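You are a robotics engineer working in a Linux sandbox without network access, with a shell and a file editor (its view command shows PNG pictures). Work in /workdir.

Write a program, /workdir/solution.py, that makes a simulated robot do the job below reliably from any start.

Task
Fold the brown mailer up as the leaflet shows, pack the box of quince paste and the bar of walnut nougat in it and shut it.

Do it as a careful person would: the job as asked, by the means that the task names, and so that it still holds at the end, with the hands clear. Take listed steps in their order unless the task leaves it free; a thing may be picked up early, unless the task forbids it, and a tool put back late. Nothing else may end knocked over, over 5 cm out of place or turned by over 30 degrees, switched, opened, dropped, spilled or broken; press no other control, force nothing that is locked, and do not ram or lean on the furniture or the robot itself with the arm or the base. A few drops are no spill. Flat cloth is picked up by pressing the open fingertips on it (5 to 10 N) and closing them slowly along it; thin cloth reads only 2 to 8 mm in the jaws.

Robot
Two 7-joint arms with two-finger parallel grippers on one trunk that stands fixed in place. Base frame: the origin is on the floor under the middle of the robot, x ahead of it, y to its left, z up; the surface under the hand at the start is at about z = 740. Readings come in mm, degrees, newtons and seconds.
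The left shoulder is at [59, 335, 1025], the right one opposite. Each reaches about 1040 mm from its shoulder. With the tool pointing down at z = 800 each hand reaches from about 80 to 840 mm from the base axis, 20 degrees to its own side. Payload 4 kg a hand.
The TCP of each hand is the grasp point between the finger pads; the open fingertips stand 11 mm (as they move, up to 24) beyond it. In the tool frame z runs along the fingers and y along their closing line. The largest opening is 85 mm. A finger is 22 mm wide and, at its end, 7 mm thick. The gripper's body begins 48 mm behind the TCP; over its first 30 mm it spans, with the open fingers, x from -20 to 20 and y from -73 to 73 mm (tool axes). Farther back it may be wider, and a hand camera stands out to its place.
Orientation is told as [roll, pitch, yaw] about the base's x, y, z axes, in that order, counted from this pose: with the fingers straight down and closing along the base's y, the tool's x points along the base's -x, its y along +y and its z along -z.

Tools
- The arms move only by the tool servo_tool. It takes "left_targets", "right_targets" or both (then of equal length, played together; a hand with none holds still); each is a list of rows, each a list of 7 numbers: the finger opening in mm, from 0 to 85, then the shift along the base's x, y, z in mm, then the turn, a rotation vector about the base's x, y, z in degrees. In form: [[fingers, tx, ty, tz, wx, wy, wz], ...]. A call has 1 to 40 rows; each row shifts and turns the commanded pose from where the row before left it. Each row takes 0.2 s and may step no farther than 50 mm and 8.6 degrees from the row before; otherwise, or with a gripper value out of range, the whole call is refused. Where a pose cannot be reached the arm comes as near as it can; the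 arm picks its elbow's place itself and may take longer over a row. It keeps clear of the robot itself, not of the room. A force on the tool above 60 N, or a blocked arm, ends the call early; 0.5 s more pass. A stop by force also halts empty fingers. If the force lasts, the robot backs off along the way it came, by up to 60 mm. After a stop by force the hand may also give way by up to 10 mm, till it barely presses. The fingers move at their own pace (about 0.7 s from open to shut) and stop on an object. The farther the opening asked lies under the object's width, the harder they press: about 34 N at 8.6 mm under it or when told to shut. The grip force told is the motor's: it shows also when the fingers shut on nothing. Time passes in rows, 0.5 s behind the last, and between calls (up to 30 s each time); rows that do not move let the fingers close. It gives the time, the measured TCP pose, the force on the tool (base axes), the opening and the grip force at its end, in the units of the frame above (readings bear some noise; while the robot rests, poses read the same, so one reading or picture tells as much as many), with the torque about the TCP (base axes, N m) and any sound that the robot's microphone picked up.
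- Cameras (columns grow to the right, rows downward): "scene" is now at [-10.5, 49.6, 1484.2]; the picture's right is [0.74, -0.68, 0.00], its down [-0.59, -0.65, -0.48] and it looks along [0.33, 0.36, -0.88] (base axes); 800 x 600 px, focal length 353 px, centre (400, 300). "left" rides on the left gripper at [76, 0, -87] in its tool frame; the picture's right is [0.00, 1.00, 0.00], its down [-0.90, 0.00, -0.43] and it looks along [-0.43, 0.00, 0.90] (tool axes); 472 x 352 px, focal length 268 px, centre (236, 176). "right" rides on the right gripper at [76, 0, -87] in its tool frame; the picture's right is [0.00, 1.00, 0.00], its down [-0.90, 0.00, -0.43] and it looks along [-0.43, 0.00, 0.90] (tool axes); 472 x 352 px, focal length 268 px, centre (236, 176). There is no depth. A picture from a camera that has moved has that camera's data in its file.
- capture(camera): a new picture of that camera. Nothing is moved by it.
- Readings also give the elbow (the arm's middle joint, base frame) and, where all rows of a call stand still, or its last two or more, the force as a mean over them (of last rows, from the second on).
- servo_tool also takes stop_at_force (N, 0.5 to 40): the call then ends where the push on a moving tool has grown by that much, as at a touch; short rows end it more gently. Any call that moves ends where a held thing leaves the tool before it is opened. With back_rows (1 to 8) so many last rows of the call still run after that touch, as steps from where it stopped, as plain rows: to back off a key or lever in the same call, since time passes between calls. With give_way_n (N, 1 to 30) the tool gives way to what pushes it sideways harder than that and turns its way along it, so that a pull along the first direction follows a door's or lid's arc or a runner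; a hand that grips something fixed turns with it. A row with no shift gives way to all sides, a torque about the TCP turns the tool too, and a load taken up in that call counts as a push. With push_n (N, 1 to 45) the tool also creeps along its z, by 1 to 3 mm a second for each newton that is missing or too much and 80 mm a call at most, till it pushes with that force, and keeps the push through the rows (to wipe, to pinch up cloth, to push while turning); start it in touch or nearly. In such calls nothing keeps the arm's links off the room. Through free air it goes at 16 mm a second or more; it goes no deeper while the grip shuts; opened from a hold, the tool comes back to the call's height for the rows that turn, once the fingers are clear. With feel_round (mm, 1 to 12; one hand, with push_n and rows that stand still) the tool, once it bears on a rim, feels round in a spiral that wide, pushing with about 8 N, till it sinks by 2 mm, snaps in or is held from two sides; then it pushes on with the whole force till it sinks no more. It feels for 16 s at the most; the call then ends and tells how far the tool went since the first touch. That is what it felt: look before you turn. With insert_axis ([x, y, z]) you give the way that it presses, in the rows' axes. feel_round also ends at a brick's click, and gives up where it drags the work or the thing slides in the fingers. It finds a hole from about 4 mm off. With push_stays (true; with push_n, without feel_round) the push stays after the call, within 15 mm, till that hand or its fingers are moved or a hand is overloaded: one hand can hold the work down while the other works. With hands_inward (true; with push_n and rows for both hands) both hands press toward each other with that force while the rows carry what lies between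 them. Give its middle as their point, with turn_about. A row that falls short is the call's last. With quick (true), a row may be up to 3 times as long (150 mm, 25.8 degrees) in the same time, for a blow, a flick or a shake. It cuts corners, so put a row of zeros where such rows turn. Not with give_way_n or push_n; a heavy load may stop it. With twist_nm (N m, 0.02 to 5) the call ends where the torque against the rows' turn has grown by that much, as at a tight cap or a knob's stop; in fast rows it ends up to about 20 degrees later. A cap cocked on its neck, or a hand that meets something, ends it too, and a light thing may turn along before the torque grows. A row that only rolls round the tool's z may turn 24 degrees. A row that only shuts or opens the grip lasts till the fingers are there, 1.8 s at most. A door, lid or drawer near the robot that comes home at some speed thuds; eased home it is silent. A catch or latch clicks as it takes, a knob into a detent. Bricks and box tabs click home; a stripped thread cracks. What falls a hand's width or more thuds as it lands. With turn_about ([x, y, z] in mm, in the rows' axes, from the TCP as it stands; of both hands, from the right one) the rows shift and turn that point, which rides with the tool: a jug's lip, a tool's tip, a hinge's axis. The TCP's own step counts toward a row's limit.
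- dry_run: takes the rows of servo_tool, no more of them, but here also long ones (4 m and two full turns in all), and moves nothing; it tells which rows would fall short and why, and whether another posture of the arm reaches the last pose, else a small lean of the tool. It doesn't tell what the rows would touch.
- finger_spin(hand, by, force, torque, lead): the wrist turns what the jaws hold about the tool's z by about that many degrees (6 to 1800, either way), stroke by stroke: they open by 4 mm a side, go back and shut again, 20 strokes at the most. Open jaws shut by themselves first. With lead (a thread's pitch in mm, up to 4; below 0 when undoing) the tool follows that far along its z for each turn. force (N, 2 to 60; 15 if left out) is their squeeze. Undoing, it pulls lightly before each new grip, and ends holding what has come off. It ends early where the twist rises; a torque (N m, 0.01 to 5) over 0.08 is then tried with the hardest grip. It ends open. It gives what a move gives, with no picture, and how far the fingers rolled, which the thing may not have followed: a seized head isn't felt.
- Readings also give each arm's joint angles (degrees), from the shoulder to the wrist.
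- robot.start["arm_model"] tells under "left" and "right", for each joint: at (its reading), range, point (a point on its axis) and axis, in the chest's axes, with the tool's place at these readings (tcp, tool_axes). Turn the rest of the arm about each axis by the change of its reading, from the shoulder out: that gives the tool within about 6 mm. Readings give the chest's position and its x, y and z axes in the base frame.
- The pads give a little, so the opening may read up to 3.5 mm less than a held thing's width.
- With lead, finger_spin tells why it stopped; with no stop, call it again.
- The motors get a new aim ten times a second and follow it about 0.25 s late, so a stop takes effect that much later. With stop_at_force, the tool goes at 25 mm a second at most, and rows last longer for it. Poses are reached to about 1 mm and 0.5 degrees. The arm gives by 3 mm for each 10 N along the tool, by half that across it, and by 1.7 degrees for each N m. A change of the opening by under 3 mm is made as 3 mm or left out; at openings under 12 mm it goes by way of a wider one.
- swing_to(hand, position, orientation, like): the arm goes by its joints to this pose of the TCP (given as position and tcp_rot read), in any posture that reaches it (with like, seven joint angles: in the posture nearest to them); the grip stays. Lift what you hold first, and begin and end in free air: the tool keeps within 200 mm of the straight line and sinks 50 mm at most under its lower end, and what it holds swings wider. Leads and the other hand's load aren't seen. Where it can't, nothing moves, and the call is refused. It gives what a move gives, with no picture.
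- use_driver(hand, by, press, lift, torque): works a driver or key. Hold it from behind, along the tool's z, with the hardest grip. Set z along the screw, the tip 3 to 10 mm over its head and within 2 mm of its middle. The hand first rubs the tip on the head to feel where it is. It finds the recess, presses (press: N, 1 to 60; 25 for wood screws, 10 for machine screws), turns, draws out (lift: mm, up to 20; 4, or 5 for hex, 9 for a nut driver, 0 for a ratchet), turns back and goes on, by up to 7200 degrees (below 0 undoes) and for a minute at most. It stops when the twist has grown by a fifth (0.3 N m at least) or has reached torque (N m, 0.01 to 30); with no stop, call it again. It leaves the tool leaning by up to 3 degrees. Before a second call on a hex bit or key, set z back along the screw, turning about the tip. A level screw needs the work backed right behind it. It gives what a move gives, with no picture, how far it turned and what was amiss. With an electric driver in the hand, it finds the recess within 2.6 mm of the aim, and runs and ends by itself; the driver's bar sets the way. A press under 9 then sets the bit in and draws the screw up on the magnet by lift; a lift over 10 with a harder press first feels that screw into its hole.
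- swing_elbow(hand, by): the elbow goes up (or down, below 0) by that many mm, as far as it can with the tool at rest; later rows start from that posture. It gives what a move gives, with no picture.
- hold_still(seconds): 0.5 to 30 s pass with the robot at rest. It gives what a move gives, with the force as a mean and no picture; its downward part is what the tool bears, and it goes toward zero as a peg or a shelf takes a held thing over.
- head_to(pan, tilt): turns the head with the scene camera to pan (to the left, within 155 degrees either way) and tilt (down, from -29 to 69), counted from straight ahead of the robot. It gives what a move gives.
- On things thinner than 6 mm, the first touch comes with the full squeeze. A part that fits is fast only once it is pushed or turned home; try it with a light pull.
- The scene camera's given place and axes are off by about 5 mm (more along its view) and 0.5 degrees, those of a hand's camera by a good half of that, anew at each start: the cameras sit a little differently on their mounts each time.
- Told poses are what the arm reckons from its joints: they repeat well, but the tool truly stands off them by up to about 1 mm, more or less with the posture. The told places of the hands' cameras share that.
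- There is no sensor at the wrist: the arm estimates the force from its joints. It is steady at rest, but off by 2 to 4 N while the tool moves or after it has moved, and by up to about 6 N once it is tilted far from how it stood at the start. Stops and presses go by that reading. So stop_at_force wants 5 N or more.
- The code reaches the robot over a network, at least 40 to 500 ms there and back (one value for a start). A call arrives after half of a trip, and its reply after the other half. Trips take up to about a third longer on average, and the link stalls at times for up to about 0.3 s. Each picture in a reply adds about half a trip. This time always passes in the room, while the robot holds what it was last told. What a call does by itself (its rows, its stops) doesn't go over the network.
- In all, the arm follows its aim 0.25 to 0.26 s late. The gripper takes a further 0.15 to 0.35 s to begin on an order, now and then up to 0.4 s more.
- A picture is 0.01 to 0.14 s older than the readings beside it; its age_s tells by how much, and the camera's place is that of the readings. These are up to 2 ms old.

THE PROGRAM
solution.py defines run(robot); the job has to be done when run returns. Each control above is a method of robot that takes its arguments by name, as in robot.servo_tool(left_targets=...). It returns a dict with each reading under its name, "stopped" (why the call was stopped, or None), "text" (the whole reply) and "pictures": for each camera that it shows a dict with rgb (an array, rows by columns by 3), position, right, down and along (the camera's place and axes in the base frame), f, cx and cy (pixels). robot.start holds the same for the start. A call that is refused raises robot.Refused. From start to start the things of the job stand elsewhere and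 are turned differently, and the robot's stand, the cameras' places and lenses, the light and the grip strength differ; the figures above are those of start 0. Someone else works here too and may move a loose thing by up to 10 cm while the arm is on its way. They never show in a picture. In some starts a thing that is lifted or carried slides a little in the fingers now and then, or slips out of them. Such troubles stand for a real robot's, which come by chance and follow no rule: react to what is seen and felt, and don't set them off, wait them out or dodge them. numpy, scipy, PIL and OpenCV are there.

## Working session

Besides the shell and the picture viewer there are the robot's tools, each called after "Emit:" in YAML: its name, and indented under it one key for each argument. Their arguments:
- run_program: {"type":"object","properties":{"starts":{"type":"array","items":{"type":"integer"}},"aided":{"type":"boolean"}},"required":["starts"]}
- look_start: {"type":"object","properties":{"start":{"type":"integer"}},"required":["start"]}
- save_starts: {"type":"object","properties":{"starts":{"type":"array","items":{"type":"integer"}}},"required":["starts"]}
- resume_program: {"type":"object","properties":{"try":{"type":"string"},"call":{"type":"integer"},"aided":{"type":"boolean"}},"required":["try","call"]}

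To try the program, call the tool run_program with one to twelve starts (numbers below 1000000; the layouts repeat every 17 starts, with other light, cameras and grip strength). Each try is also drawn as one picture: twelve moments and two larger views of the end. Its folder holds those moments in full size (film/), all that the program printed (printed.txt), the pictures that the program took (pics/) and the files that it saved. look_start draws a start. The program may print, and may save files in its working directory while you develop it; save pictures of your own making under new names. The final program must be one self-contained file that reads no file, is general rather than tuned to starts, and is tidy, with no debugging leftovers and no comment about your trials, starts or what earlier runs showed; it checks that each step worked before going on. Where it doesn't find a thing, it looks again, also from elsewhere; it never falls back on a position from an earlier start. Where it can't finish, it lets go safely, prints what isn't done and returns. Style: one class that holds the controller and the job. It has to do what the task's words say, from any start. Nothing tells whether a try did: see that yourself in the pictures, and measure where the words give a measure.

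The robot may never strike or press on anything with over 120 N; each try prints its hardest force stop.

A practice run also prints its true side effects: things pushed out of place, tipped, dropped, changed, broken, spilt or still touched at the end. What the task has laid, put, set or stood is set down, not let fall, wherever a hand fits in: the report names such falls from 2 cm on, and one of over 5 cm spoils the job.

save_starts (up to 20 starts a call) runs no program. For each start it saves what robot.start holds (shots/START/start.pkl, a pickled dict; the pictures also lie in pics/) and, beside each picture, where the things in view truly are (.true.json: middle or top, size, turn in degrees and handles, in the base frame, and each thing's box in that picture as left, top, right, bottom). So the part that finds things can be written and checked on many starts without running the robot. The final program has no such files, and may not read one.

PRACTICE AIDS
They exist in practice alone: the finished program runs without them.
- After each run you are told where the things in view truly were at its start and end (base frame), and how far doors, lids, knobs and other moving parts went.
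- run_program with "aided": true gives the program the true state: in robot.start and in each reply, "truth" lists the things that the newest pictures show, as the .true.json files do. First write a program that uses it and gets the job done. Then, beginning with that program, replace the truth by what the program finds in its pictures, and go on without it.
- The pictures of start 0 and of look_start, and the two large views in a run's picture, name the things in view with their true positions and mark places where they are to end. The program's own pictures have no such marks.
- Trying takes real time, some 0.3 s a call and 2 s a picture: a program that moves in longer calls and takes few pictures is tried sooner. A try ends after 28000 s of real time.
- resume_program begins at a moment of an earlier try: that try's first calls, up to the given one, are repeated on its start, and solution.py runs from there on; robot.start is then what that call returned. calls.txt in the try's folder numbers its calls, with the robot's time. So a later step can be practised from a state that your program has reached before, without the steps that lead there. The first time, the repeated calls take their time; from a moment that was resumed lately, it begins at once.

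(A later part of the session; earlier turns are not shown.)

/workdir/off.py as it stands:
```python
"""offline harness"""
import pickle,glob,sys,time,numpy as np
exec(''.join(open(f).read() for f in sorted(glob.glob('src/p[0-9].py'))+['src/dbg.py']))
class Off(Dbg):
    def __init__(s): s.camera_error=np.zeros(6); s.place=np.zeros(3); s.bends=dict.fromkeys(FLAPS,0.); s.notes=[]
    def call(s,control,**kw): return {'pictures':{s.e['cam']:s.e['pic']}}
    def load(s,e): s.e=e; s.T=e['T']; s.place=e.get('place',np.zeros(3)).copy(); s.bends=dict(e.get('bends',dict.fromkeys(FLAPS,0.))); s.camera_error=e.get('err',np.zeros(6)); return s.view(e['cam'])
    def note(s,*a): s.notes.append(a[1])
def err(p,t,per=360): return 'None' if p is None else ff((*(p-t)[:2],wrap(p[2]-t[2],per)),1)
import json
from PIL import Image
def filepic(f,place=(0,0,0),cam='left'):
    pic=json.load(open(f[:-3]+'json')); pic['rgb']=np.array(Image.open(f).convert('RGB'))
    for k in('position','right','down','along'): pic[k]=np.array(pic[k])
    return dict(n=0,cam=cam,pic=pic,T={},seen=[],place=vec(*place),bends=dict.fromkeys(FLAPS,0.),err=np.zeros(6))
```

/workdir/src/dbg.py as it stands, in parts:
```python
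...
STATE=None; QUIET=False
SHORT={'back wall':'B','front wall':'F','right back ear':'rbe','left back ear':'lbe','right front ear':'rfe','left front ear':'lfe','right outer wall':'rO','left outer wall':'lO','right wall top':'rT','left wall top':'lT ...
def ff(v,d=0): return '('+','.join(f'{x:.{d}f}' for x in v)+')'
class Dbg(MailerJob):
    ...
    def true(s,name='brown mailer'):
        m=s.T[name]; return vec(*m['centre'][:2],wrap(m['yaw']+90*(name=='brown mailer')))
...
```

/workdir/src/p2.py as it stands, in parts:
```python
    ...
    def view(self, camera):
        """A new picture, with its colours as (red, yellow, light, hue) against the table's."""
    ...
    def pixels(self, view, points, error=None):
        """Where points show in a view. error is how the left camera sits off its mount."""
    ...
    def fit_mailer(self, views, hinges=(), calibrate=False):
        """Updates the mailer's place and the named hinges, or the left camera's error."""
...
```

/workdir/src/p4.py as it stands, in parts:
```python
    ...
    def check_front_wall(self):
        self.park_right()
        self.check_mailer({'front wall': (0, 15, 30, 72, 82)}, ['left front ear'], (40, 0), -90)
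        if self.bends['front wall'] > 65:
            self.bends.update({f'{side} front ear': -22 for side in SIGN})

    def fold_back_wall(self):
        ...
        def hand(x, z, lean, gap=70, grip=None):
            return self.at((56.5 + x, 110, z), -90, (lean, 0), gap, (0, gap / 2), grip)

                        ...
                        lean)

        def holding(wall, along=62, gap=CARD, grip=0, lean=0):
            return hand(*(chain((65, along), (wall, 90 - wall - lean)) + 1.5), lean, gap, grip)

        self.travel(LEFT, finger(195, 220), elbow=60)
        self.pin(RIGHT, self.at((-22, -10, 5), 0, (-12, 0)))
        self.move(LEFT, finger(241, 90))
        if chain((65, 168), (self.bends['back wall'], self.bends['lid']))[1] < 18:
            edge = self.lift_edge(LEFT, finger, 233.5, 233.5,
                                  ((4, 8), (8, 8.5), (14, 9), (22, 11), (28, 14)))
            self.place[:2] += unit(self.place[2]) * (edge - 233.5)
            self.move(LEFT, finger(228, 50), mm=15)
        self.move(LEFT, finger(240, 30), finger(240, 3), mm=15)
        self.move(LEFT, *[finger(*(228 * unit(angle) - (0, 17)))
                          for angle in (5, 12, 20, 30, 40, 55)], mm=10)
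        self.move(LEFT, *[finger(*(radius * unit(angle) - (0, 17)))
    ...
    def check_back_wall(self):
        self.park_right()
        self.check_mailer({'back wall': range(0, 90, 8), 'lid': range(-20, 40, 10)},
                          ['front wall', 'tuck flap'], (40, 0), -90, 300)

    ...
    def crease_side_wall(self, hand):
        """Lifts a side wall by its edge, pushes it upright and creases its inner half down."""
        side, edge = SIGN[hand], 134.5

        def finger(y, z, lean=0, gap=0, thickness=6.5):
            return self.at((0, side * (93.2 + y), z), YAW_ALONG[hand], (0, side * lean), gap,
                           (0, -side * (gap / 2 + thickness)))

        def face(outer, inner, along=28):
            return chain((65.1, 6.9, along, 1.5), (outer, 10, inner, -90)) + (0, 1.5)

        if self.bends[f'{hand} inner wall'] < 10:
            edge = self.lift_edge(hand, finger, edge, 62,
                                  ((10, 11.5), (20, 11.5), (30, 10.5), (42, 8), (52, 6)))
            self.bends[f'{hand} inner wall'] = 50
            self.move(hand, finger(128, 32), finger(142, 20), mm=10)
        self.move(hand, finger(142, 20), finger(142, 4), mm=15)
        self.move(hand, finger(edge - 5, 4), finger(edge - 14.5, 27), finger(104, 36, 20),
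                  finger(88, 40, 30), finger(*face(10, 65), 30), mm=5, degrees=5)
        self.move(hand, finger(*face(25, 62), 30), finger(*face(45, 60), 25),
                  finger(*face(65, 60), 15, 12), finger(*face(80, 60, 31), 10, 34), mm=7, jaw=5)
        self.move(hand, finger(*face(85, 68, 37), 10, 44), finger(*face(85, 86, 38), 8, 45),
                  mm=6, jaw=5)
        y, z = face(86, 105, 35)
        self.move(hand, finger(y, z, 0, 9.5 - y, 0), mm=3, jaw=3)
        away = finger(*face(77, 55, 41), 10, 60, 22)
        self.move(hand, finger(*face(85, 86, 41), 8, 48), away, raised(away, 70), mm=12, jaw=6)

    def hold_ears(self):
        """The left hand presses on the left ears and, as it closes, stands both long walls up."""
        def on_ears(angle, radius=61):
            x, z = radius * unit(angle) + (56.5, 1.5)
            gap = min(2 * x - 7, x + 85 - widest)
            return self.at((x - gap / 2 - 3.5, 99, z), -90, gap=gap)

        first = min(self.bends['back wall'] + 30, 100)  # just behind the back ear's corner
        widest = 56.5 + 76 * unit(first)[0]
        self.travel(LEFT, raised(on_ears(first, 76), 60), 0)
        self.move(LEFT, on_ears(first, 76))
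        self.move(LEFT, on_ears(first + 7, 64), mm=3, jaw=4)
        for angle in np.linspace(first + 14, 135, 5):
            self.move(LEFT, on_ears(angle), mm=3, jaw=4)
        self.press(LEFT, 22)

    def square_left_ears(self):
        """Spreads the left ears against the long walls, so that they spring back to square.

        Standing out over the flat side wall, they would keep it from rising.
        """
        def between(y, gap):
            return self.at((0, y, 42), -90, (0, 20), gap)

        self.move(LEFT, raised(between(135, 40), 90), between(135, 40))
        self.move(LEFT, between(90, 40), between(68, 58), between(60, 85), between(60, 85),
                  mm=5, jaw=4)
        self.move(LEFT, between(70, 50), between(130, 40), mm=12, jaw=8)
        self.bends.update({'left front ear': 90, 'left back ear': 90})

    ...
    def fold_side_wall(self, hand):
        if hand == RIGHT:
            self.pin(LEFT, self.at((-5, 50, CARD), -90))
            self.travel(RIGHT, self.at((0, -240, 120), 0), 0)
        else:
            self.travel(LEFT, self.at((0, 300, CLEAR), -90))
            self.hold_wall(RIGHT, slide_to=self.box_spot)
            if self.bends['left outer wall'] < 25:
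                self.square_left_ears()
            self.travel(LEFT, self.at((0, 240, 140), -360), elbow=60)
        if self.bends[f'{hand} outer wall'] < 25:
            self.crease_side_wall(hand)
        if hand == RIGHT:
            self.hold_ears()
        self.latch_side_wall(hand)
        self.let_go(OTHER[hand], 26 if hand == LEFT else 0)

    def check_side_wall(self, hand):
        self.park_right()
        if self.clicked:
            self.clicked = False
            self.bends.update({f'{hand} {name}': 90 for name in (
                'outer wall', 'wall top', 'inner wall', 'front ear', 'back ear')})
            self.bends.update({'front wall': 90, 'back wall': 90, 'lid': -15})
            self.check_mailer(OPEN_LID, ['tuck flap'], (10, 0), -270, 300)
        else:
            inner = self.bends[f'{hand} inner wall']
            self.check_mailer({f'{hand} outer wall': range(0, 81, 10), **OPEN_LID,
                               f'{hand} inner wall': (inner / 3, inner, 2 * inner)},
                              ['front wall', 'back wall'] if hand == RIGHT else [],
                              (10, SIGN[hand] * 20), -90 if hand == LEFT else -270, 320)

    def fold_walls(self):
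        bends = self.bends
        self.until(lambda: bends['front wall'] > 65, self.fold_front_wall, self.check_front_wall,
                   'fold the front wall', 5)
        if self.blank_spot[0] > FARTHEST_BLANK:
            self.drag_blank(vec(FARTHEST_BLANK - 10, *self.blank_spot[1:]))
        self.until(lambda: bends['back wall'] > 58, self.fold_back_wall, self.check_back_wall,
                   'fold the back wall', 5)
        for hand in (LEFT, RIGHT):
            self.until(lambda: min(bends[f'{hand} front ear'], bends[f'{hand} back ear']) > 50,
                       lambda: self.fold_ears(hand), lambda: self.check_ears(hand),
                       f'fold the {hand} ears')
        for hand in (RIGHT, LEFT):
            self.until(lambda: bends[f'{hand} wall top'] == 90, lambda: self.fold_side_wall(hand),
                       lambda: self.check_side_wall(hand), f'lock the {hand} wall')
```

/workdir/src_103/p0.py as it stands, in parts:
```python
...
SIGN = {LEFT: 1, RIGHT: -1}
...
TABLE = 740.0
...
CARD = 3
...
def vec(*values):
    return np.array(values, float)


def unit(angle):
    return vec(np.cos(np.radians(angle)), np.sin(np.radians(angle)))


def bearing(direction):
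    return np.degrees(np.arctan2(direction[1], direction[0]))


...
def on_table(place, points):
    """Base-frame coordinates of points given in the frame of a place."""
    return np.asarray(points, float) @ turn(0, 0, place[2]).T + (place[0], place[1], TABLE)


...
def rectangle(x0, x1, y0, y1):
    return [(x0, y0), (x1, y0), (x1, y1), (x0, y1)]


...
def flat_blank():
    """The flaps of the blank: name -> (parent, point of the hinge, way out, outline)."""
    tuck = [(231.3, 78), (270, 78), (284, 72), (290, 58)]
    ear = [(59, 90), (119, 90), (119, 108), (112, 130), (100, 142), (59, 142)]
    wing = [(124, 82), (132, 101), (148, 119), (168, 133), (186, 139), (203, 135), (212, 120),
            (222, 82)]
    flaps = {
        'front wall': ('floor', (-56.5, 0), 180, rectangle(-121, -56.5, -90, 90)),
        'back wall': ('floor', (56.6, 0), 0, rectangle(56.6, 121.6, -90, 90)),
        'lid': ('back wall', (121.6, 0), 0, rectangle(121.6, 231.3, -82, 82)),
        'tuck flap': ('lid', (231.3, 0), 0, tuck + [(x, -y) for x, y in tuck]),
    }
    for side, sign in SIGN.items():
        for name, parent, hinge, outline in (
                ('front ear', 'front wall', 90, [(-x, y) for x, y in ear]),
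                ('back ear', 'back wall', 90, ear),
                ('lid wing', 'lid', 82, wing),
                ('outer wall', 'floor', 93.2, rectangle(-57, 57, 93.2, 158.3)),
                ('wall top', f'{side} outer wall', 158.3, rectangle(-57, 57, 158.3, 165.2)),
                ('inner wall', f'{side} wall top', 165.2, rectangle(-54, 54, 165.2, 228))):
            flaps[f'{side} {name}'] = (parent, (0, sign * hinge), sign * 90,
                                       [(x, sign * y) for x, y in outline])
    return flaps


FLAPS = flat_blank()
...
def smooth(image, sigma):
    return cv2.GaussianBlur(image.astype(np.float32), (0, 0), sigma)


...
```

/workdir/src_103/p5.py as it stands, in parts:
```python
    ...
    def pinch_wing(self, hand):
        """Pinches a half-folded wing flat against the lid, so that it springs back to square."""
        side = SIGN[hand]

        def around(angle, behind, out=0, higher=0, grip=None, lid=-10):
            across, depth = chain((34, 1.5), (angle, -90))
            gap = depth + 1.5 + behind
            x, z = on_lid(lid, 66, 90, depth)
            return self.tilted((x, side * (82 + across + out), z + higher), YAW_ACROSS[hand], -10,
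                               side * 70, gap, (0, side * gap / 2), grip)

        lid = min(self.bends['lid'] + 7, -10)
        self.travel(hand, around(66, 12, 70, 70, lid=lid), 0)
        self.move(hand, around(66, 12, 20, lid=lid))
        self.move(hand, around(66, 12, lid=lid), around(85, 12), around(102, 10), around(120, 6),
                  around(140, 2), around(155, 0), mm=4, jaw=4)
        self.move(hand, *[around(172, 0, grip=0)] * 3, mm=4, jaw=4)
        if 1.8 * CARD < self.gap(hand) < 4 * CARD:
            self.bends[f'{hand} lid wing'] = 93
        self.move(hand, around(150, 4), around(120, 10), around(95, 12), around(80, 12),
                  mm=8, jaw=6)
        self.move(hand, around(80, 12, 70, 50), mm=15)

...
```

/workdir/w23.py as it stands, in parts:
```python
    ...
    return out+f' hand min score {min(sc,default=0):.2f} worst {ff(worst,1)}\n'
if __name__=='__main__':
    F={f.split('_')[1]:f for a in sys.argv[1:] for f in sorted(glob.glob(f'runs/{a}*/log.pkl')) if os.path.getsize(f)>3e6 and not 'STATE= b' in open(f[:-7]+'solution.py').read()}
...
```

View /workdir/pics/a.png

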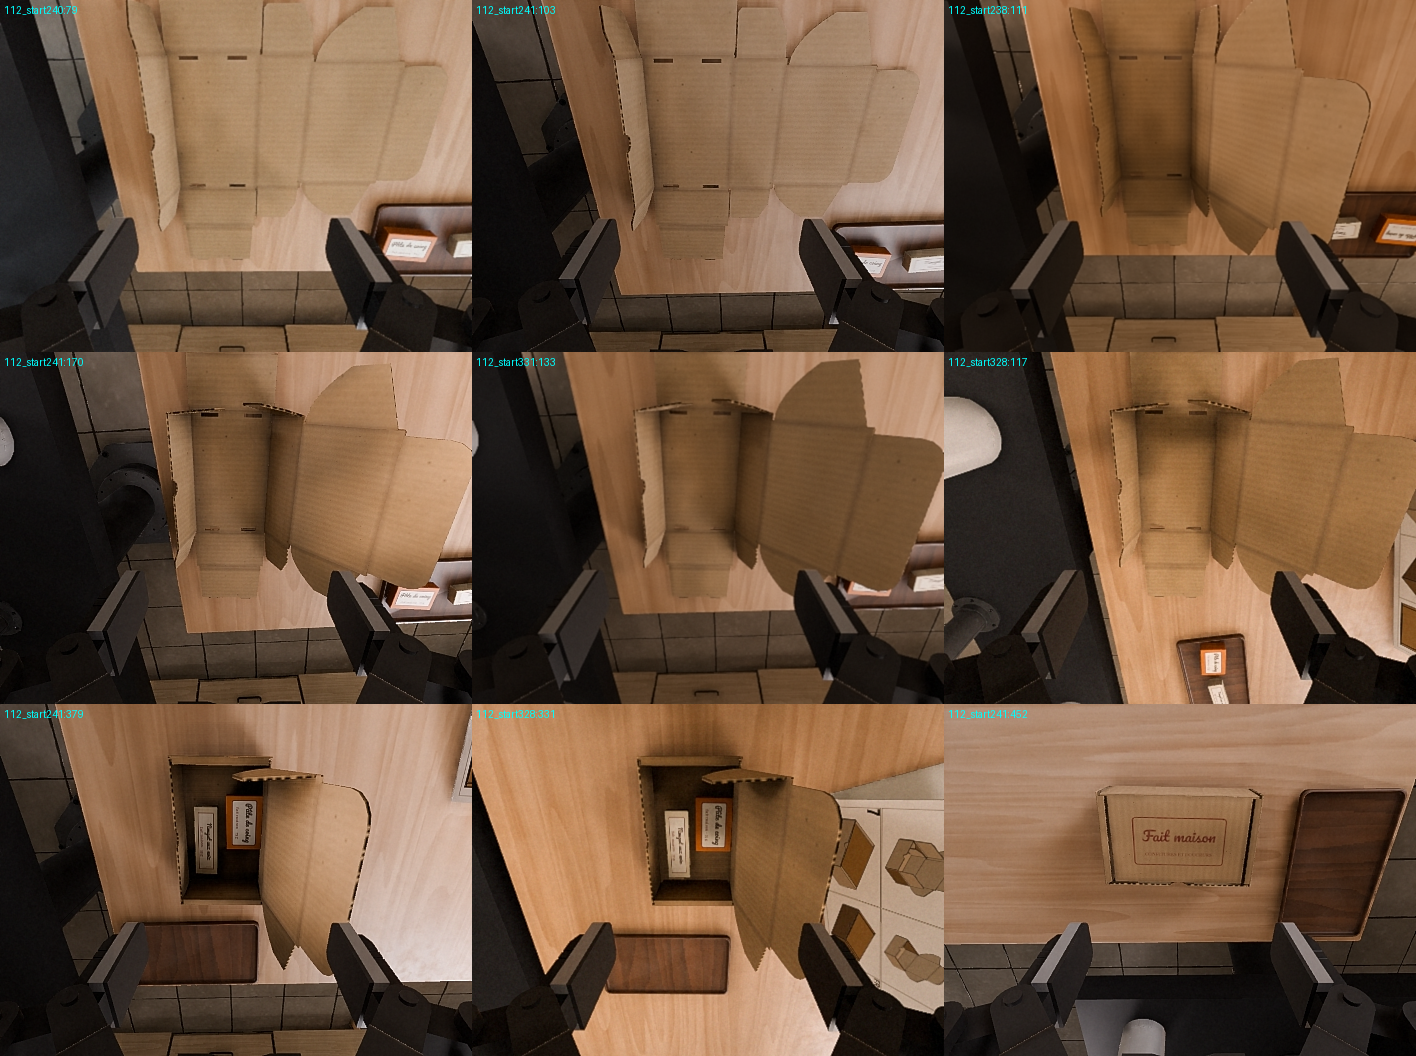

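```bash
cd /workdir && cat > x1.py <<'P'
from off import *
c=Off(); S=3
X,Y=np.meshgrid(np.arange(-135,305,1/S),np.arange(245,-20,-1/S))
acc=0; n=0
for d in sorted(glob.glob('runs/112*/log.pkl')+glob.glob('runs/09[5-9]*/log.pkl')):
    L=pickle.load(open(d,'rb'))
    if not L: continue
    err=L[-1]['err']
    for e in L:
        if e['cam']=='left' and 'brown mailer' in e['seen'] and not any(e['bends'].values()) and not e['err'].any() and np.hypot(*(e['place'][:2]-e['T']['brown mailer']['centre'][:2]))<12:
            v=c.load(e); c.camera_error=err; c.place=c.true(); c.fit_mailer([v])
            for sg in (1,-1):
                g=c.pixels(v,on_table(c.place,np.dstack([X,sg*Y,X*0+3]))).astype(np.float32)
                ok=(g[...,0]>2)&(g[...,0]<470)&(g[...,1]>2)&(g[...,1]<210)
                im=cv2.remap(v['rgb'].astype(np.float32),g,None,cv2.INTER_CUBIC)
                acc=acc+im*ok[...,None]; n=n+ok[...,None]
im=acc/np.maximum(n,1); print(n.max()); np.save('pics/template.npy',im)
P
python x1.py; cat > x2.py <<'P'
from off import *
S=3; im=np.load('pics/template.npy'); m=cv2.GaussianBlur(im,(0,0),60); g=im.mean(2,keepdims=True); mg=m.mean(2,keepdims=True)
im=np.clip(150+(g-mg)*3+((im-g)-(m-mg))*10,0,255).astype(np.uint8).copy()
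P=lambda x,y:(int((x+135)*S),int((245-y)*S))
for x in range(-120,300,20): cv2.putText(im,str(x),P(x-3,-12),0,0.35,(0,0,0)); cv2.line(im,P(x,-8),P(x,-3),(0,0,0))
for y in range(0,245,20): cv2.putText(im,str(y),P(-134,y),0,0.35,(0,0,0))
for k,f in FLAPS.items():
    for p in f[3]: cv2.circle(im,P(*p),2,(255,0,0),-1)
Image.fromarray(im).save('pics/a.png')
P
python x2.py
```

```text
306
```

View /workdir/pics/a.png

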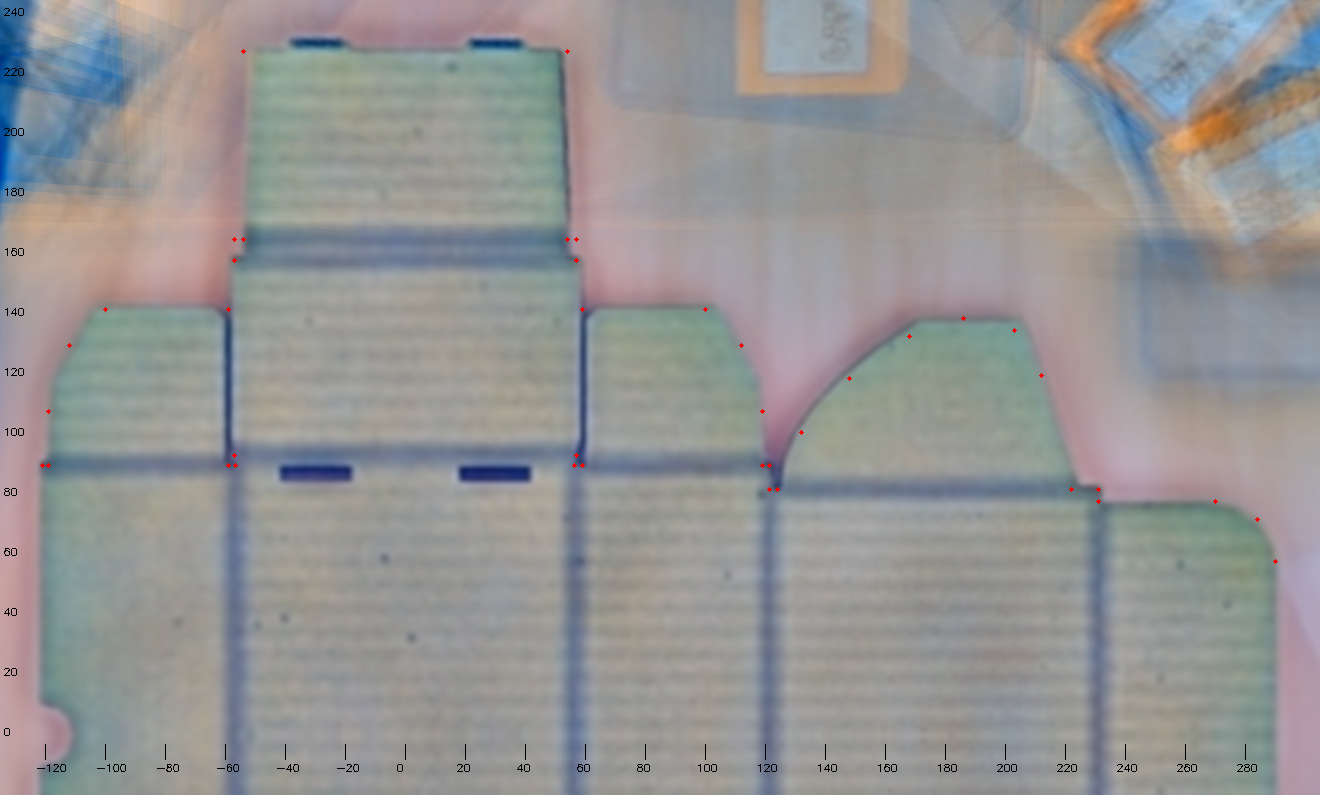

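```bash
cd /workdir && cp -r src src_113 && cat > mkcases.py <<'P'
"""collect mailer check cases from logs"""
import glob,pickle,os,sys,numpy as np
out=[]
for d in sorted(d for a in sys.argv[2:] for d in glob.glob(f'runs/{a}*/') if os.path.exists(d+'log.pkl')):
    L={e['n']:e for e in pickle.load(open(d+'log.pkl','rb'))}; what=None
    for l in open(d+'moves.txt'):
        n=int(l[1:l.index(']')])
        if '] ---- ' in l and 'latch' not in l: what=l.split('---- ')[1].strip()
        if '] check |' not in l or what is None or n not in L: continue
        e=L[n]; hand='left' if 'left' in what else 'right'
        if 'brown mailer' not in e['seen']: continue
        if 'front wall' in what: k='F'
        elif 'back wall' in what: k='B'
        elif 'ears' in what: k='E'+hand[0]
        elif 'lock' in what: k='S'+hand[0]+'?'*(e['bends'][f'{hand} wall top']!=90)
        elif 'pack' in what: k='P'
        elif 'wing' in what: k='W'+hand[0]
        elif 'tuck' in what and e['T']['brown mailer lid']['now']<60: k='T'
        else: k='L'
        e.update(kind=k,hand=hand,id=d[5:-1].replace('start','')+':'+str(n)); out.append(e)
pickle.dump(out,open(sys.argv[1],'wb'))
import collections; print(len(out),collections.Counter(e['kind'] for e in out))
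P
python mkcases.py cases.pkl 09[5-9] 10 112
cat > x3.py <<'P'
from off import *
from scipy.spatial import ConvexHull
def flat_blank():
    tuck = [(231.3, 77.5), (272, 77.5), (284, 72), (290, 59)]
    ear = [(119, 90), (119, 108), (113, 128), (102, 143), (60.5, 143), (60.5, 90)]
    wing = [(125, 82), (129, 99), (140, 113), (171, 138.5), (205, 138.5), (223, 82)]
    def across(half): return half+[(x,-y) for x,y in half[::-1]]
    def along(half): return half+[(-x,y) for x,y in half[::-1]]
    flaps = {
        'front wall': ('floor', 180, across([(-56.5,90),(-121.5,90)])),
        'back wall': ('floor', 0, across([(56.6,90),(121.6,90)])),
        'lid': ('back wall', 0, across([(121.6,82),(231.3,82)])),
        'tuck flap': ('lid', 0, across(tuck)),
    }
    for side, sign in SIGN.items():
        for name, parent, outline in (
                ('front ear', 'front wall', [(-x, y) for x, y in ear]),
                ('back ear', 'back wall', ear),
                ('lid wing', 'lid', wing),
                ('outer wall', 'floor', along([(57.5,93.2),(57.5,158.3)])),
                ('wall top', f'{side} outer wall', along([(54,158.3),(54,165.2)])),
                ('inner wall', f'{side} wall top', along([(54,165.2),(51,229)]))):
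            flaps[f'{side} {name}'] = (parent, sign * 90, [(x, sign * y) for x, y in outline])
    return flaps
FL=flat_blank()
OUT=[np.array(rectangle(-56.5,56.6,-93.2,93.2))]+[np.array(f[2],float) for f in FL.values()]
def motions(pivot,axis,angles):
    m=np.tile(np.eye(4),(len(angles),1,1))
    m[:,:3,:3]=Rotation.from_rotvec(np.outer(angles,axis),degrees=True).as_matrix()
    m[:,:3,3]=pivot-m[:,:3,:3]@pivot
    return m
def frames(states):
    F={'floor':motions(np.zeros(3),(0,0,1),states[:,2])}
    F['floor'][:,:2,3]=states[:,:2]; F['floor'][:,2,3]=TABLE+CARD/2
    for (name,(parent,way,outline)),a in zip(FL.items(),states.T[3:]):
        F[name]=F[parent]@motions(vec(*outline[0],0),(*unit(way-90),0),a)
    return np.stack(list(F.values()),1)
def pieces():
    own,ends=[],[]
    for i,o in enumerate(OUT):
        lines=list(zip(o,o[1:]))
        if i==0: lines+=[(o[-1],o[0])]+[(vec(18*a,87.2*b),vec(42*a,87.2*b)) for a in(1,-1) for b in(1,-1)]
        for a,b in lines:
            p=np.linspace((*a,0,1),(*b,0,1),int(np.linalg.norm(b-a)/10)+2)
            ends+=zip(p,p[1:]); own+=[i]*(len(p)-1)
    return np.array(own),np.array(ends)
OWN,ENDS=pieces()
SIDES=[ConvexHull(o).equations for o in OUT]
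def project(c,view,states):
    F=frames(states); ends=ENDS@F[:,OWN].swapaxes(-1,-2); mid=ends.mean(2)
    seen=np.ones(mid.shape[:2],bool)
    for back,sides in zip(np.linalg.inv(F).swapaxes(0,1),SIDES):
        p=mid@back.swapaxes(1,2); eye=(back@np.r_[view['position'],1])[:,None]
        t=p[...,2:3]/(p-eye)[...,2:3]
        hit=p+t*(eye-p)
        seen&=(t[...,0]<0.004)|(t[...,0]>1)|((hit[...,:2]@sides[:,:2].T+sides[:,2]).max(2)>0)
    px=c.pixels(view,ends[...,:3])
    return px,seen
def truth(e,c): return np.r_[c.true(),[e['T']['brown mailer '+k]['now'] if 'brown mailer '+k in e['seen'] else e['bends'][k] for k in FL]]
if __name__=='__main__':
    C={e['id']:e for e in pickle.load(open('cases.pkl','rb'))}; c=Off(); ims=[]
    print(len(OWN))
    for a in sys.argv[1:]:
        e=C[a]; v=c.load(e); px,seen=project(c,v,truth(e,c)[None]); im=cv2.resize(np.asarray(v['rgb'],np.uint8),None,fx=2,fy=2,interpolation=cv2.INTER_CUBIC)
        for p in px[0][seen[0]].mean(1): cv2.circle(im,tuple(np.round((2*p+0.5)*16).astype(int).tolist()),20,(0,255,255),-1,shift=4)
        ims.append(im[:560,180:900])
    t=time.time(); project(c,v,np.tile(truth(e,c),(200,1))); print(time.time()-t)
    Image.fromarray(np.vstack([np.hstack(ims[i:i+2]) for i in range(0,len(ims),2)])).save('pics/a.png')
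P
python x3.py 112_241:103 112_331:133 112_241:379 112_241:452
```

```text
371 Counter({'P': 50, 'L': 42, 'F': 35, 'B': 35, 'Er': 35, 'El': 34, 'Sr': 29, 'Sl': 24, 'Wr': 24, 'T': 23, 'Wl': 22, 'Sl?': 18})
447
0.14380097389221191
```

View /workdir/pics/a.png

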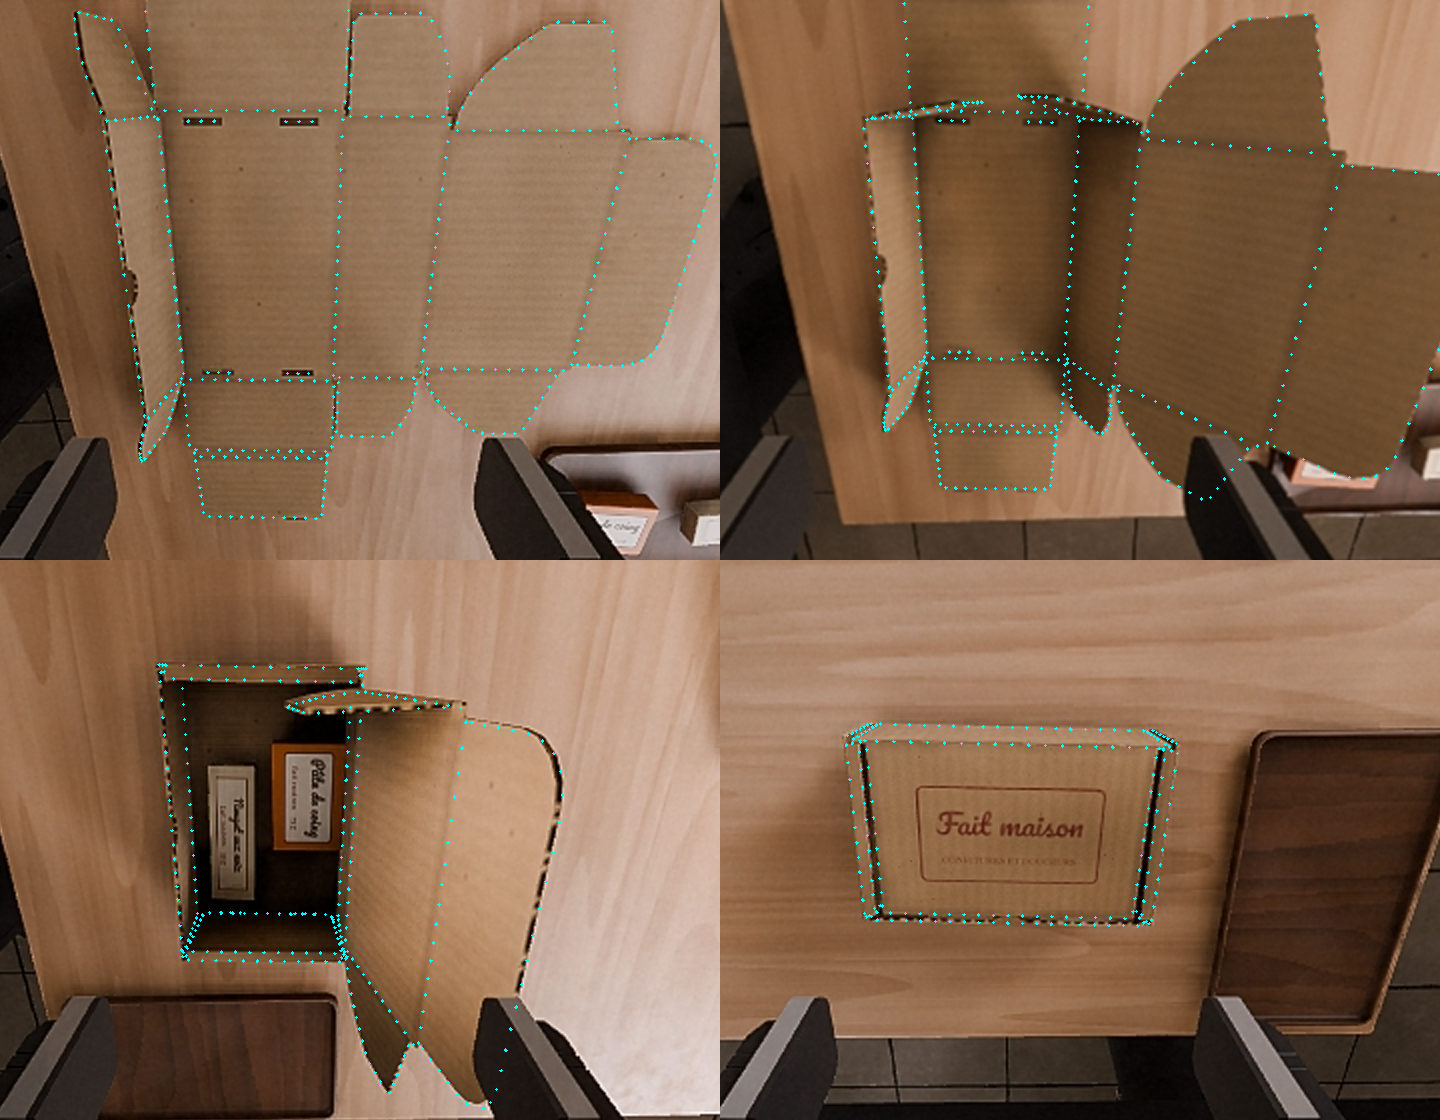

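```bash
cd /workdir && cat > x4.py <<'P'
from x3 import *
PAR=dict(sig=1.4,lng=4,hue=2.5,floor=0.012,off=0.5,norm=4,prior=6,ev=1.0)
def edge_maps(view,P=PAR):
    red,yellow,light,hue=view['colour']; grid=np.dstack(np.meshgrid(*[np.arange(-12,13)]*2)); out=[]
    r,g,b=np.asarray(view['rgb'],np.float32).transpose(2,0,1)+12
    L=np.log(r+g+b); H=(np.log(g/r)+0.4*np.log(r/b))*P['hue']*2
    for a in np.arange(12)*15:
        u,v=grid@unit(a+90)/P['sig'],grid@unit(a)/P['lng']; bell=np.exp(-(u*u+v*v)/2); bell/=bell.sum()
        out.append(cv2.filter2D(L,-1,u*bell)**2+P['ev']*cv2.filter2D(L,-1,(u*u-1)*bell-((u*u-1)*bell).mean())**2+cv2.filter2D(H,-1,u*bell)**2)
    out=np.array(out); return np.sqrt(out/(smooth(out.mean(0),P['norm'])*4+P['floor']**2*4))
if __name__=='__main__':
    C={e['id']:e for e in pickle.load(open('cases.pkl','rb'))}; c=Off(); ims=[]
    for a in sys.argv[1:]:
        e=C[a]; v=c.load(e); t=time.time(); M=edge_maps(v); 
        hsv=np.dstack([M.argmax(0)*15,M[0]*0+160,np.clip(M.max(0)*170,0,255)]).astype(np.uint8); ims.append(cv2.cvtColor(hsv,cv2.COLOR_HSV2RGB))
        px,seen=project(c,v,truth(e,c)[None]); p=px[0][seen[0]]; m=p.mean(1).round().astype(int); o=np.round(bearing((p[:,1]-p[:,0]).T)/15).astype(int)%12; ok=(m>0).all(1)&(m<(472,352)).all(1)
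        print(a,np.percentile(M[o[ok],m[ok,1],m[ok,0]],[10,25,50,75,90]).round(2),np.percentile(M,[10,25,50,75,90,97]).round(2),round(time.time()-t,2))
    Image.fromarray(np.vstack([np.hstack(ims[i:i+3]) for i in range(0,len(ims),3)])).save('pics/a.png')
P
python x4.py 112_241:103 112_331:133 112_241:379 112_241:452 112_238:111 112_328:331
```

```text
112_241:103 [0.4  0.66 0.92 1.23 1.43] [0.09 0.15 0.24 0.38 0.58 0.88] 0.28
112_331:133 [0.38 0.63 0.97 1.22 1.38] [0.09 0.15 0.25 0.4  0.59 0.89] 0.29
112_241:379 [0.36 0.55 0.88 1.19 1.41] [0.08 0.14 0.24 0.39 0.59 0.89] 0.28
112_241:452 [0.3  0.67 1.1  1.33 1.39] [0.09 0.14 0.23 0.38 0.58 0.87] 0.27
112_238:111 [0.36 0.65 0.86 1.08 1.26] [0.08 0.13 0.23 0.37 0.58 0.88] 0.27
112_328:331 [0.33 0.54 0.83 1.15 1.38] [0.09 0.15 0.25 0.4  0.59 0.87] 0.27
```

View /workdir/pics/a.png

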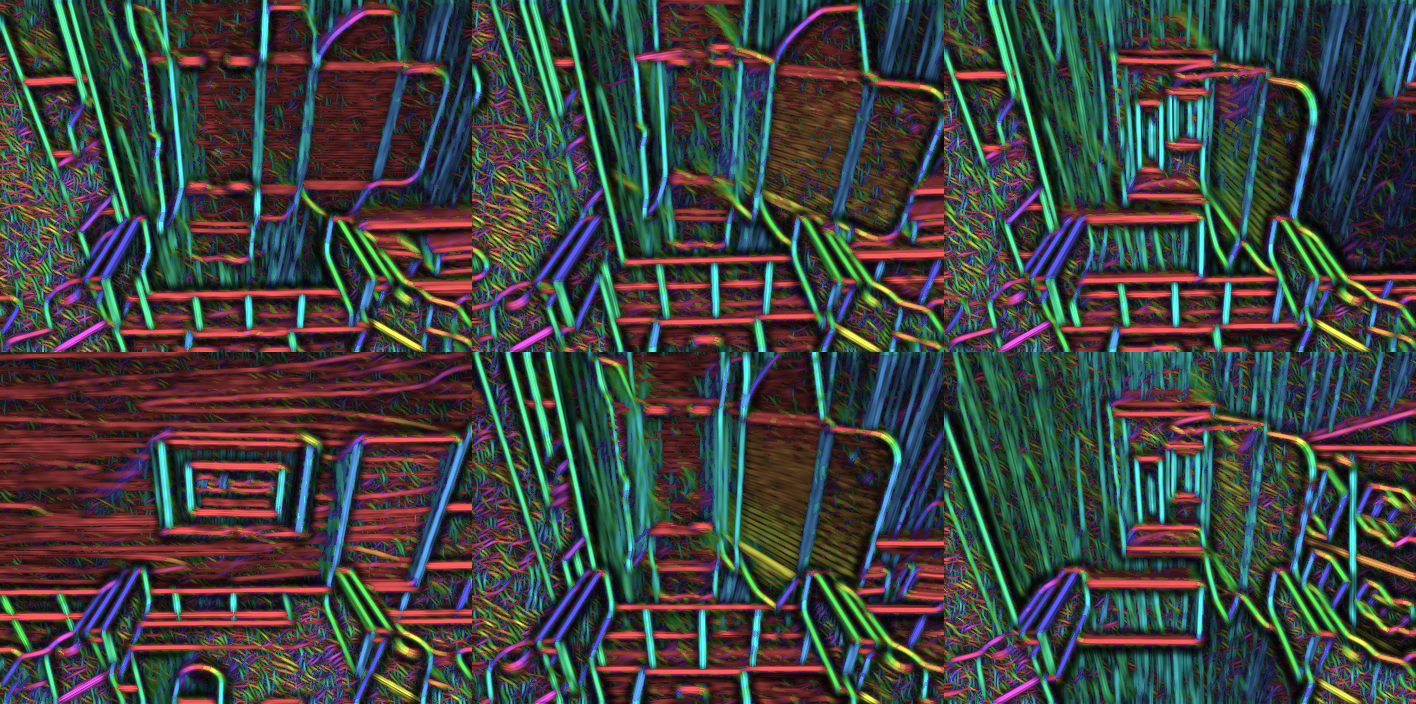

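```bash
cd /workdir && cat > x5.py <<'P'
from x4 import *
from multiprocessing import Pool
import os
cv2.setNumThreads(1)
NAMES=list(FL)
PAR.update(off=0.6,dup=0)
for a in sys.argv[1:]:
    if '=' in a: k,x=a.split('='); PAR[k]=float(x)
def score(c,view,maps,states):
    out=[]
    for part in np.array_split(states,len(states)//100+1):
        px,seen=project(c,view,part); d=px[:,:,1]-px[:,:,0]; m=px.mean(2)
        o=np.round(bearing(d.T).T/15)%12; h,w=view['rgb'].shape[:2]
        x,y=((m-(view['cx'],view['cy']))/view['f']).transpose(2,0,1)
        seen&=(m>1).all(2)&(m<(w-2,h-2)).all(2)&((y<0.14)|(abs(x)<0.32))
        m[...,1]+=o*h
        wt=seen*np.linalg.norm(d,axis=2)
        out.append(((cv2.remap(maps,m.astype(np.float32),None,cv2.INTER_LINEAR)-PAR['off'])*wt).sum(1))
    c.length=wt.sum(1)
    return np.concatenate(out)
def fit(c,view,wide):
    M=edge_maps(view).reshape(-1,view['rgb'].shape[1]).astype(np.float32)
    exp=np.r_[c.place,[c.bends[k] for k in FL]]; state=exp.copy()
    spread=np.r_[4,4,2,[10 if k in wide else 3 for k in FL]]
    def best(maps,dims,values):
        cand=np.tile(state,(np.prod([len(v) for v in values])+1,1)); cand[1:,dims]=list(product(*values))
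        return cand[np.argmax(score(c,view,maps,cand)-PAR['prior']*np.log1p(((cand-exp)/spread)**2).sum(1))]
    def near(dims,step,n=1): return [state[d]+np.arange(-n,n+1)*step*(0.5 if d==2 else 1) for d in dims]
    ix=lambda k:3+NAMES.index(k)
    for step in (3,2,1.5,1,0.5,0.25):
        maps=smooth(cv2.dilate(M,np.ones((3,3))),step/2) if step>1.5 else M
        state=best(maps,[0,1,2],near([0,1,2],step,2))
        for k in FL:
            dims=[ix(k)]+[ix(j) for j in FL if FL[j][0]==k and FL[j][1]==FL[k][1]]
            vals=near(dims,step,2 if len(dims)==1 else 1)
            if step>1.5 and k in wide: vals=[np.arange(*wide[NAMES[d-3]],step*(1.5 if d>dims[0] else 1)) if NAMES[d-3] in wide else [state[d]] for d in dims]
            state=best(maps,dims,vals)
    q=score(c,view,M,state[None])[0]
    return state,q/c.length[0]+PAR['off'],q,M
def setup(e,c):
    k,hand=e['kind'],e['hand']; b=c.bends; LID={'lid':(-45,10)}
    if k=='F': b.update({'front wall':78,'left front ear':-18,'right front ear':-18}); return {'front wall':(0,90),'left front ear':(-25,1),'right front ear':(-25,1)}
    if k=='B': b.update({'back wall':72,'lid':-12,'left back ear':-10,'right back ear':-10}); return {'back wall':(0,90),'lid':(-25,40)}
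    if k[0]=='E': b.update({f'{hand} front ear':80,f'{hand} back ear':76}); return {f'{hand} {x} ear':(-25,95) for x in('front','back')}
    if k[-1]=='?': return {f'{hand} outer wall':(0,90),f'{hand} inner wall':(0,130),**LID}
    if k[0] in'SP': return LID
    if k[0]=='W': return {f'{hand} lid wing':(0,100),**LID}
    if k=='T': b.update({'tuck flap':52,'lid':-10}); return {'tuck flap':(-10,70),'lid':(-30,60)}
    b.update({'tuck flap':90,'lid':90}); return {'lid':(-20,95),'tuck flap':(40,95)}
def one(i):
    e=C[i]; c=Off(); v=c.load(e); t=truth(e,c); wide=setup(e,c); t0=time.time(); s,q,sc,M=fit(c,v,wide)
    return e['id'],e['kind'],t[:3]-s[:3],{SHORT[k]:s[3+j]-t[3+j] for j,k in enumerate(FL) if 'brown mailer '+k in e['seen']},q,[SHORT[k] for k in wide],time.time()-t0,sc,score(c,v,M,t[None])[0],s
def report(R):
    for k in dict.fromkeys(r[1] for r in R):
        Q=[r for r in R if r[1]==k]; A=np.array([r[2] for r in Q]); H={h:[r[3][h] for r in Q if h in r[3]] for r in Q for h in r[3]}
        print(k,len(Q),'mean',ff(A.mean(0),1),'sd',ff(A.std(0),1),'max',ff(abs(A).max(0),1),' '.join(f'{h}{np.median(x):+.0f}/{np.abs(x).max():.0f}' for h,x in H.items() if h in Q[0][5] or np.abs(x).max()>8),f'q{min(r[4] for r in Q):.2f} t{Q[0][6]:.1f}')
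    B=[r for r in R if (abs(r[2])>(3.5,3.5,1.8)).any() or any(abs(x)>11 for h,x in r[3].items() if h in r[5])]
    print(len(B),'bad of',len(R))
    for r in B[:14]: print('  ',r[0],r[1],ff(r[2],1),{h:round(x) for h,x in r[3].items() if abs(x)>6},f'{r[4]:.2f} {r[7]:.0f}/{r[8]:.0f}')
C=pickle.load(open('cases.pkl','rb'))
if __name__=='__main__':
    sel=[a for a in sys.argv[1:] if '=' not in a]
    R=Pool(2).map(one,[i for i,e in enumerate(C) if any(e['id'].startswith(a) or e['kind']==a for a in sel)],1); report(R); pickle.dump(R,open('fits.pkl','wb'))
P
export OMP_NUM_THREADS=1 OPENBLAS_NUM_THREADS=1; time python x5.py 112
```

```text
F 12 mean (0.0,0.0,-0.1) sd (0.8,1.2,0.4) max (1.2,2.6,0.8) F+0/2 lfe+1/3 rfe+1/3 q0.89 t1.4
B 12 mean (-0.6,-1.1,-0.2) sd (0.7,1.1,0.3) max (2.0,2.8,0.7) B+2/2 L-3/4 q0.92 t2.4
El 12 mean (-0.2,-1.5,-0.1) sd (0.8,1.2,0.3) max (1.2,3.8,0.8) F+2/29 lfe+3/90 lbe-1/5 q0.88 t1.4
Er 13 mean (0.0,0.8,-0.1) sd (1.0,1.1,0.5) max (2.3,2.8,0.8) F+1/17 rfe+1/8 rbe+0/2 q0.84 t1.5
Sr 12 mean (0.2,1.1,-0.2) sd (0.9,1.1,0.4) max (1.5,3.1,0.8) L+1/6 q0.87 t1.4
Sl? 15 mean (-0.4,-0.6,-0.1) sd (0.6,1.5,0.3) max (1.5,2.8,0.6) F-0/10 L-3/5 lfe+4/18 rT-1/10 rI-2/10 lI-3/52 q0.93 t1.5
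Sl 7 mean (1.2,0.8,-0.2) sd (0.7,0.6,0.3) max (2.4,1.6,0.6) L+1/3 lT-4/10 q0.90 t1.4
P 15 mean (-0.5,1.3,-0.0) sd (0.8,1.4,0.5) max (2.1,4.2,1.1) F-0/9 L-2/4 rfe+0/12 rbe-4/9 q0.87 t1.4
Wl 7 mean (2.1,-0.5,-0.3) sd (1.4,2.2,0.4) max (4.2,4.6,0.8) L-7/9 lW+1/11 q0.88 t1.5
Wr 7 mean (0.9,1.2,-0.2) sd (0.8,0.9,0.3) max (2.1,2.7,0.5) L+1/4 rW-1/3 q0.89 t1.4
T 7 mean (0.7,1.2,0.1) sd (1.5,0.6,0.2) max (2.5,1.7,0.4) L-0/5 T+1/3 q0.93 t2.6
L 12 mean (-0.2,0.2,0.1) sd (0.9,1.8,0.3) max (1.6,3.2,0.6) L-4/7 T-23/25 lT-2/9 q1.06 t2.5
23 bad of 131
   112_238:292 Sl? (0.1,0.7,-0.2) {'lI': 30} 0.97 798/637
   112_238:331 Sl? (0.8,0.9,0.0) {'lfe': 15, 'lI': 23, 'rI': -10} 0.96 776/673
   112_240:362 Wl (3.7,-1.6,-0.0) {} 0.96 730/270
   112_240:435 L (-0.9,-1.3,0.3) {'L': -7, 'T': -15} 1.10 717/459
   112_240:445 L (1.5,1.8,-0.1) {'T': -23} 1.13 710/432
   112_241:452 L (-0.6,-1.4,0.2) {'T': -24} 1.15 723/486
   112_241:462 L (0.6,0.3,0.3) {'T': -25} 1.14 779/523
   112_242:125 El (0.4,-1.4,-0.1) {'F': 23, 'T': 6, 'lfe': -90} 0.94 761/585
   112_242:338 Wl (4.2,-0.2,-0.4) {'L': -7} 0.93 648/312
   112_242:411 L (0.3,1.2,-0.2) {'T': -23, 'lO': 7} 1.14 702/427
   112_242:421 L (-0.0,3.2,-0.3) {'T': -23} 1.12 718/452
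   112_250:320 P (-1.1,4.2,-0.5) {} 0.99 868/367
   112_250:425 L (-0.2,-1.9,0.6) {'T': -24} 1.18 831/547
   112_250:435 L (-0.8,-0.8,0.3) {'T': -16} 1.09 679/477
real	1m52.845s
user	3m40.785s
sys	0m1.455s
```

```bash
cd /workdir && cat > x6.py <<'P'
from x3 import *
C={e['id']:e for e in pickle.load(open('cases.pkl','rb'))}; R={r[0]:r for r in pickle.load(open('fits.pkl','rb'))}; c=Off(); ims=[]
for a in sys.argv[1:]:
    e=C[a]; v=c.load(e); K=3; im=cv2.resize((255*(np.asarray(v['rgb'])/255)**0.7).astype(np.uint8),None,fx=K,fy=K,interpolation=cv2.INTER_CUBIC)
    for s,col in((truth(e,c),(0,255,255)),(R[a][-1],(255,0,0))):
        px,seen=project(c,v,s[None])
        for p in px[0][seen[0]].mean(1): cv2.circle(im,tuple(np.round((K*p+1)*16).astype(int).tolist()),24,col,-1,shift=4)
    ims.append(im[100:700,400:1100])
Image.fromarray(np.vstack([np.hstack(ims[i:i+2]) for i in range(0,len(ims),2)])).save('pics/a.png')
P
python x6.py 112_242:125 112_242:338 112_241:452 112_238:292
```

```text
(no output)
```

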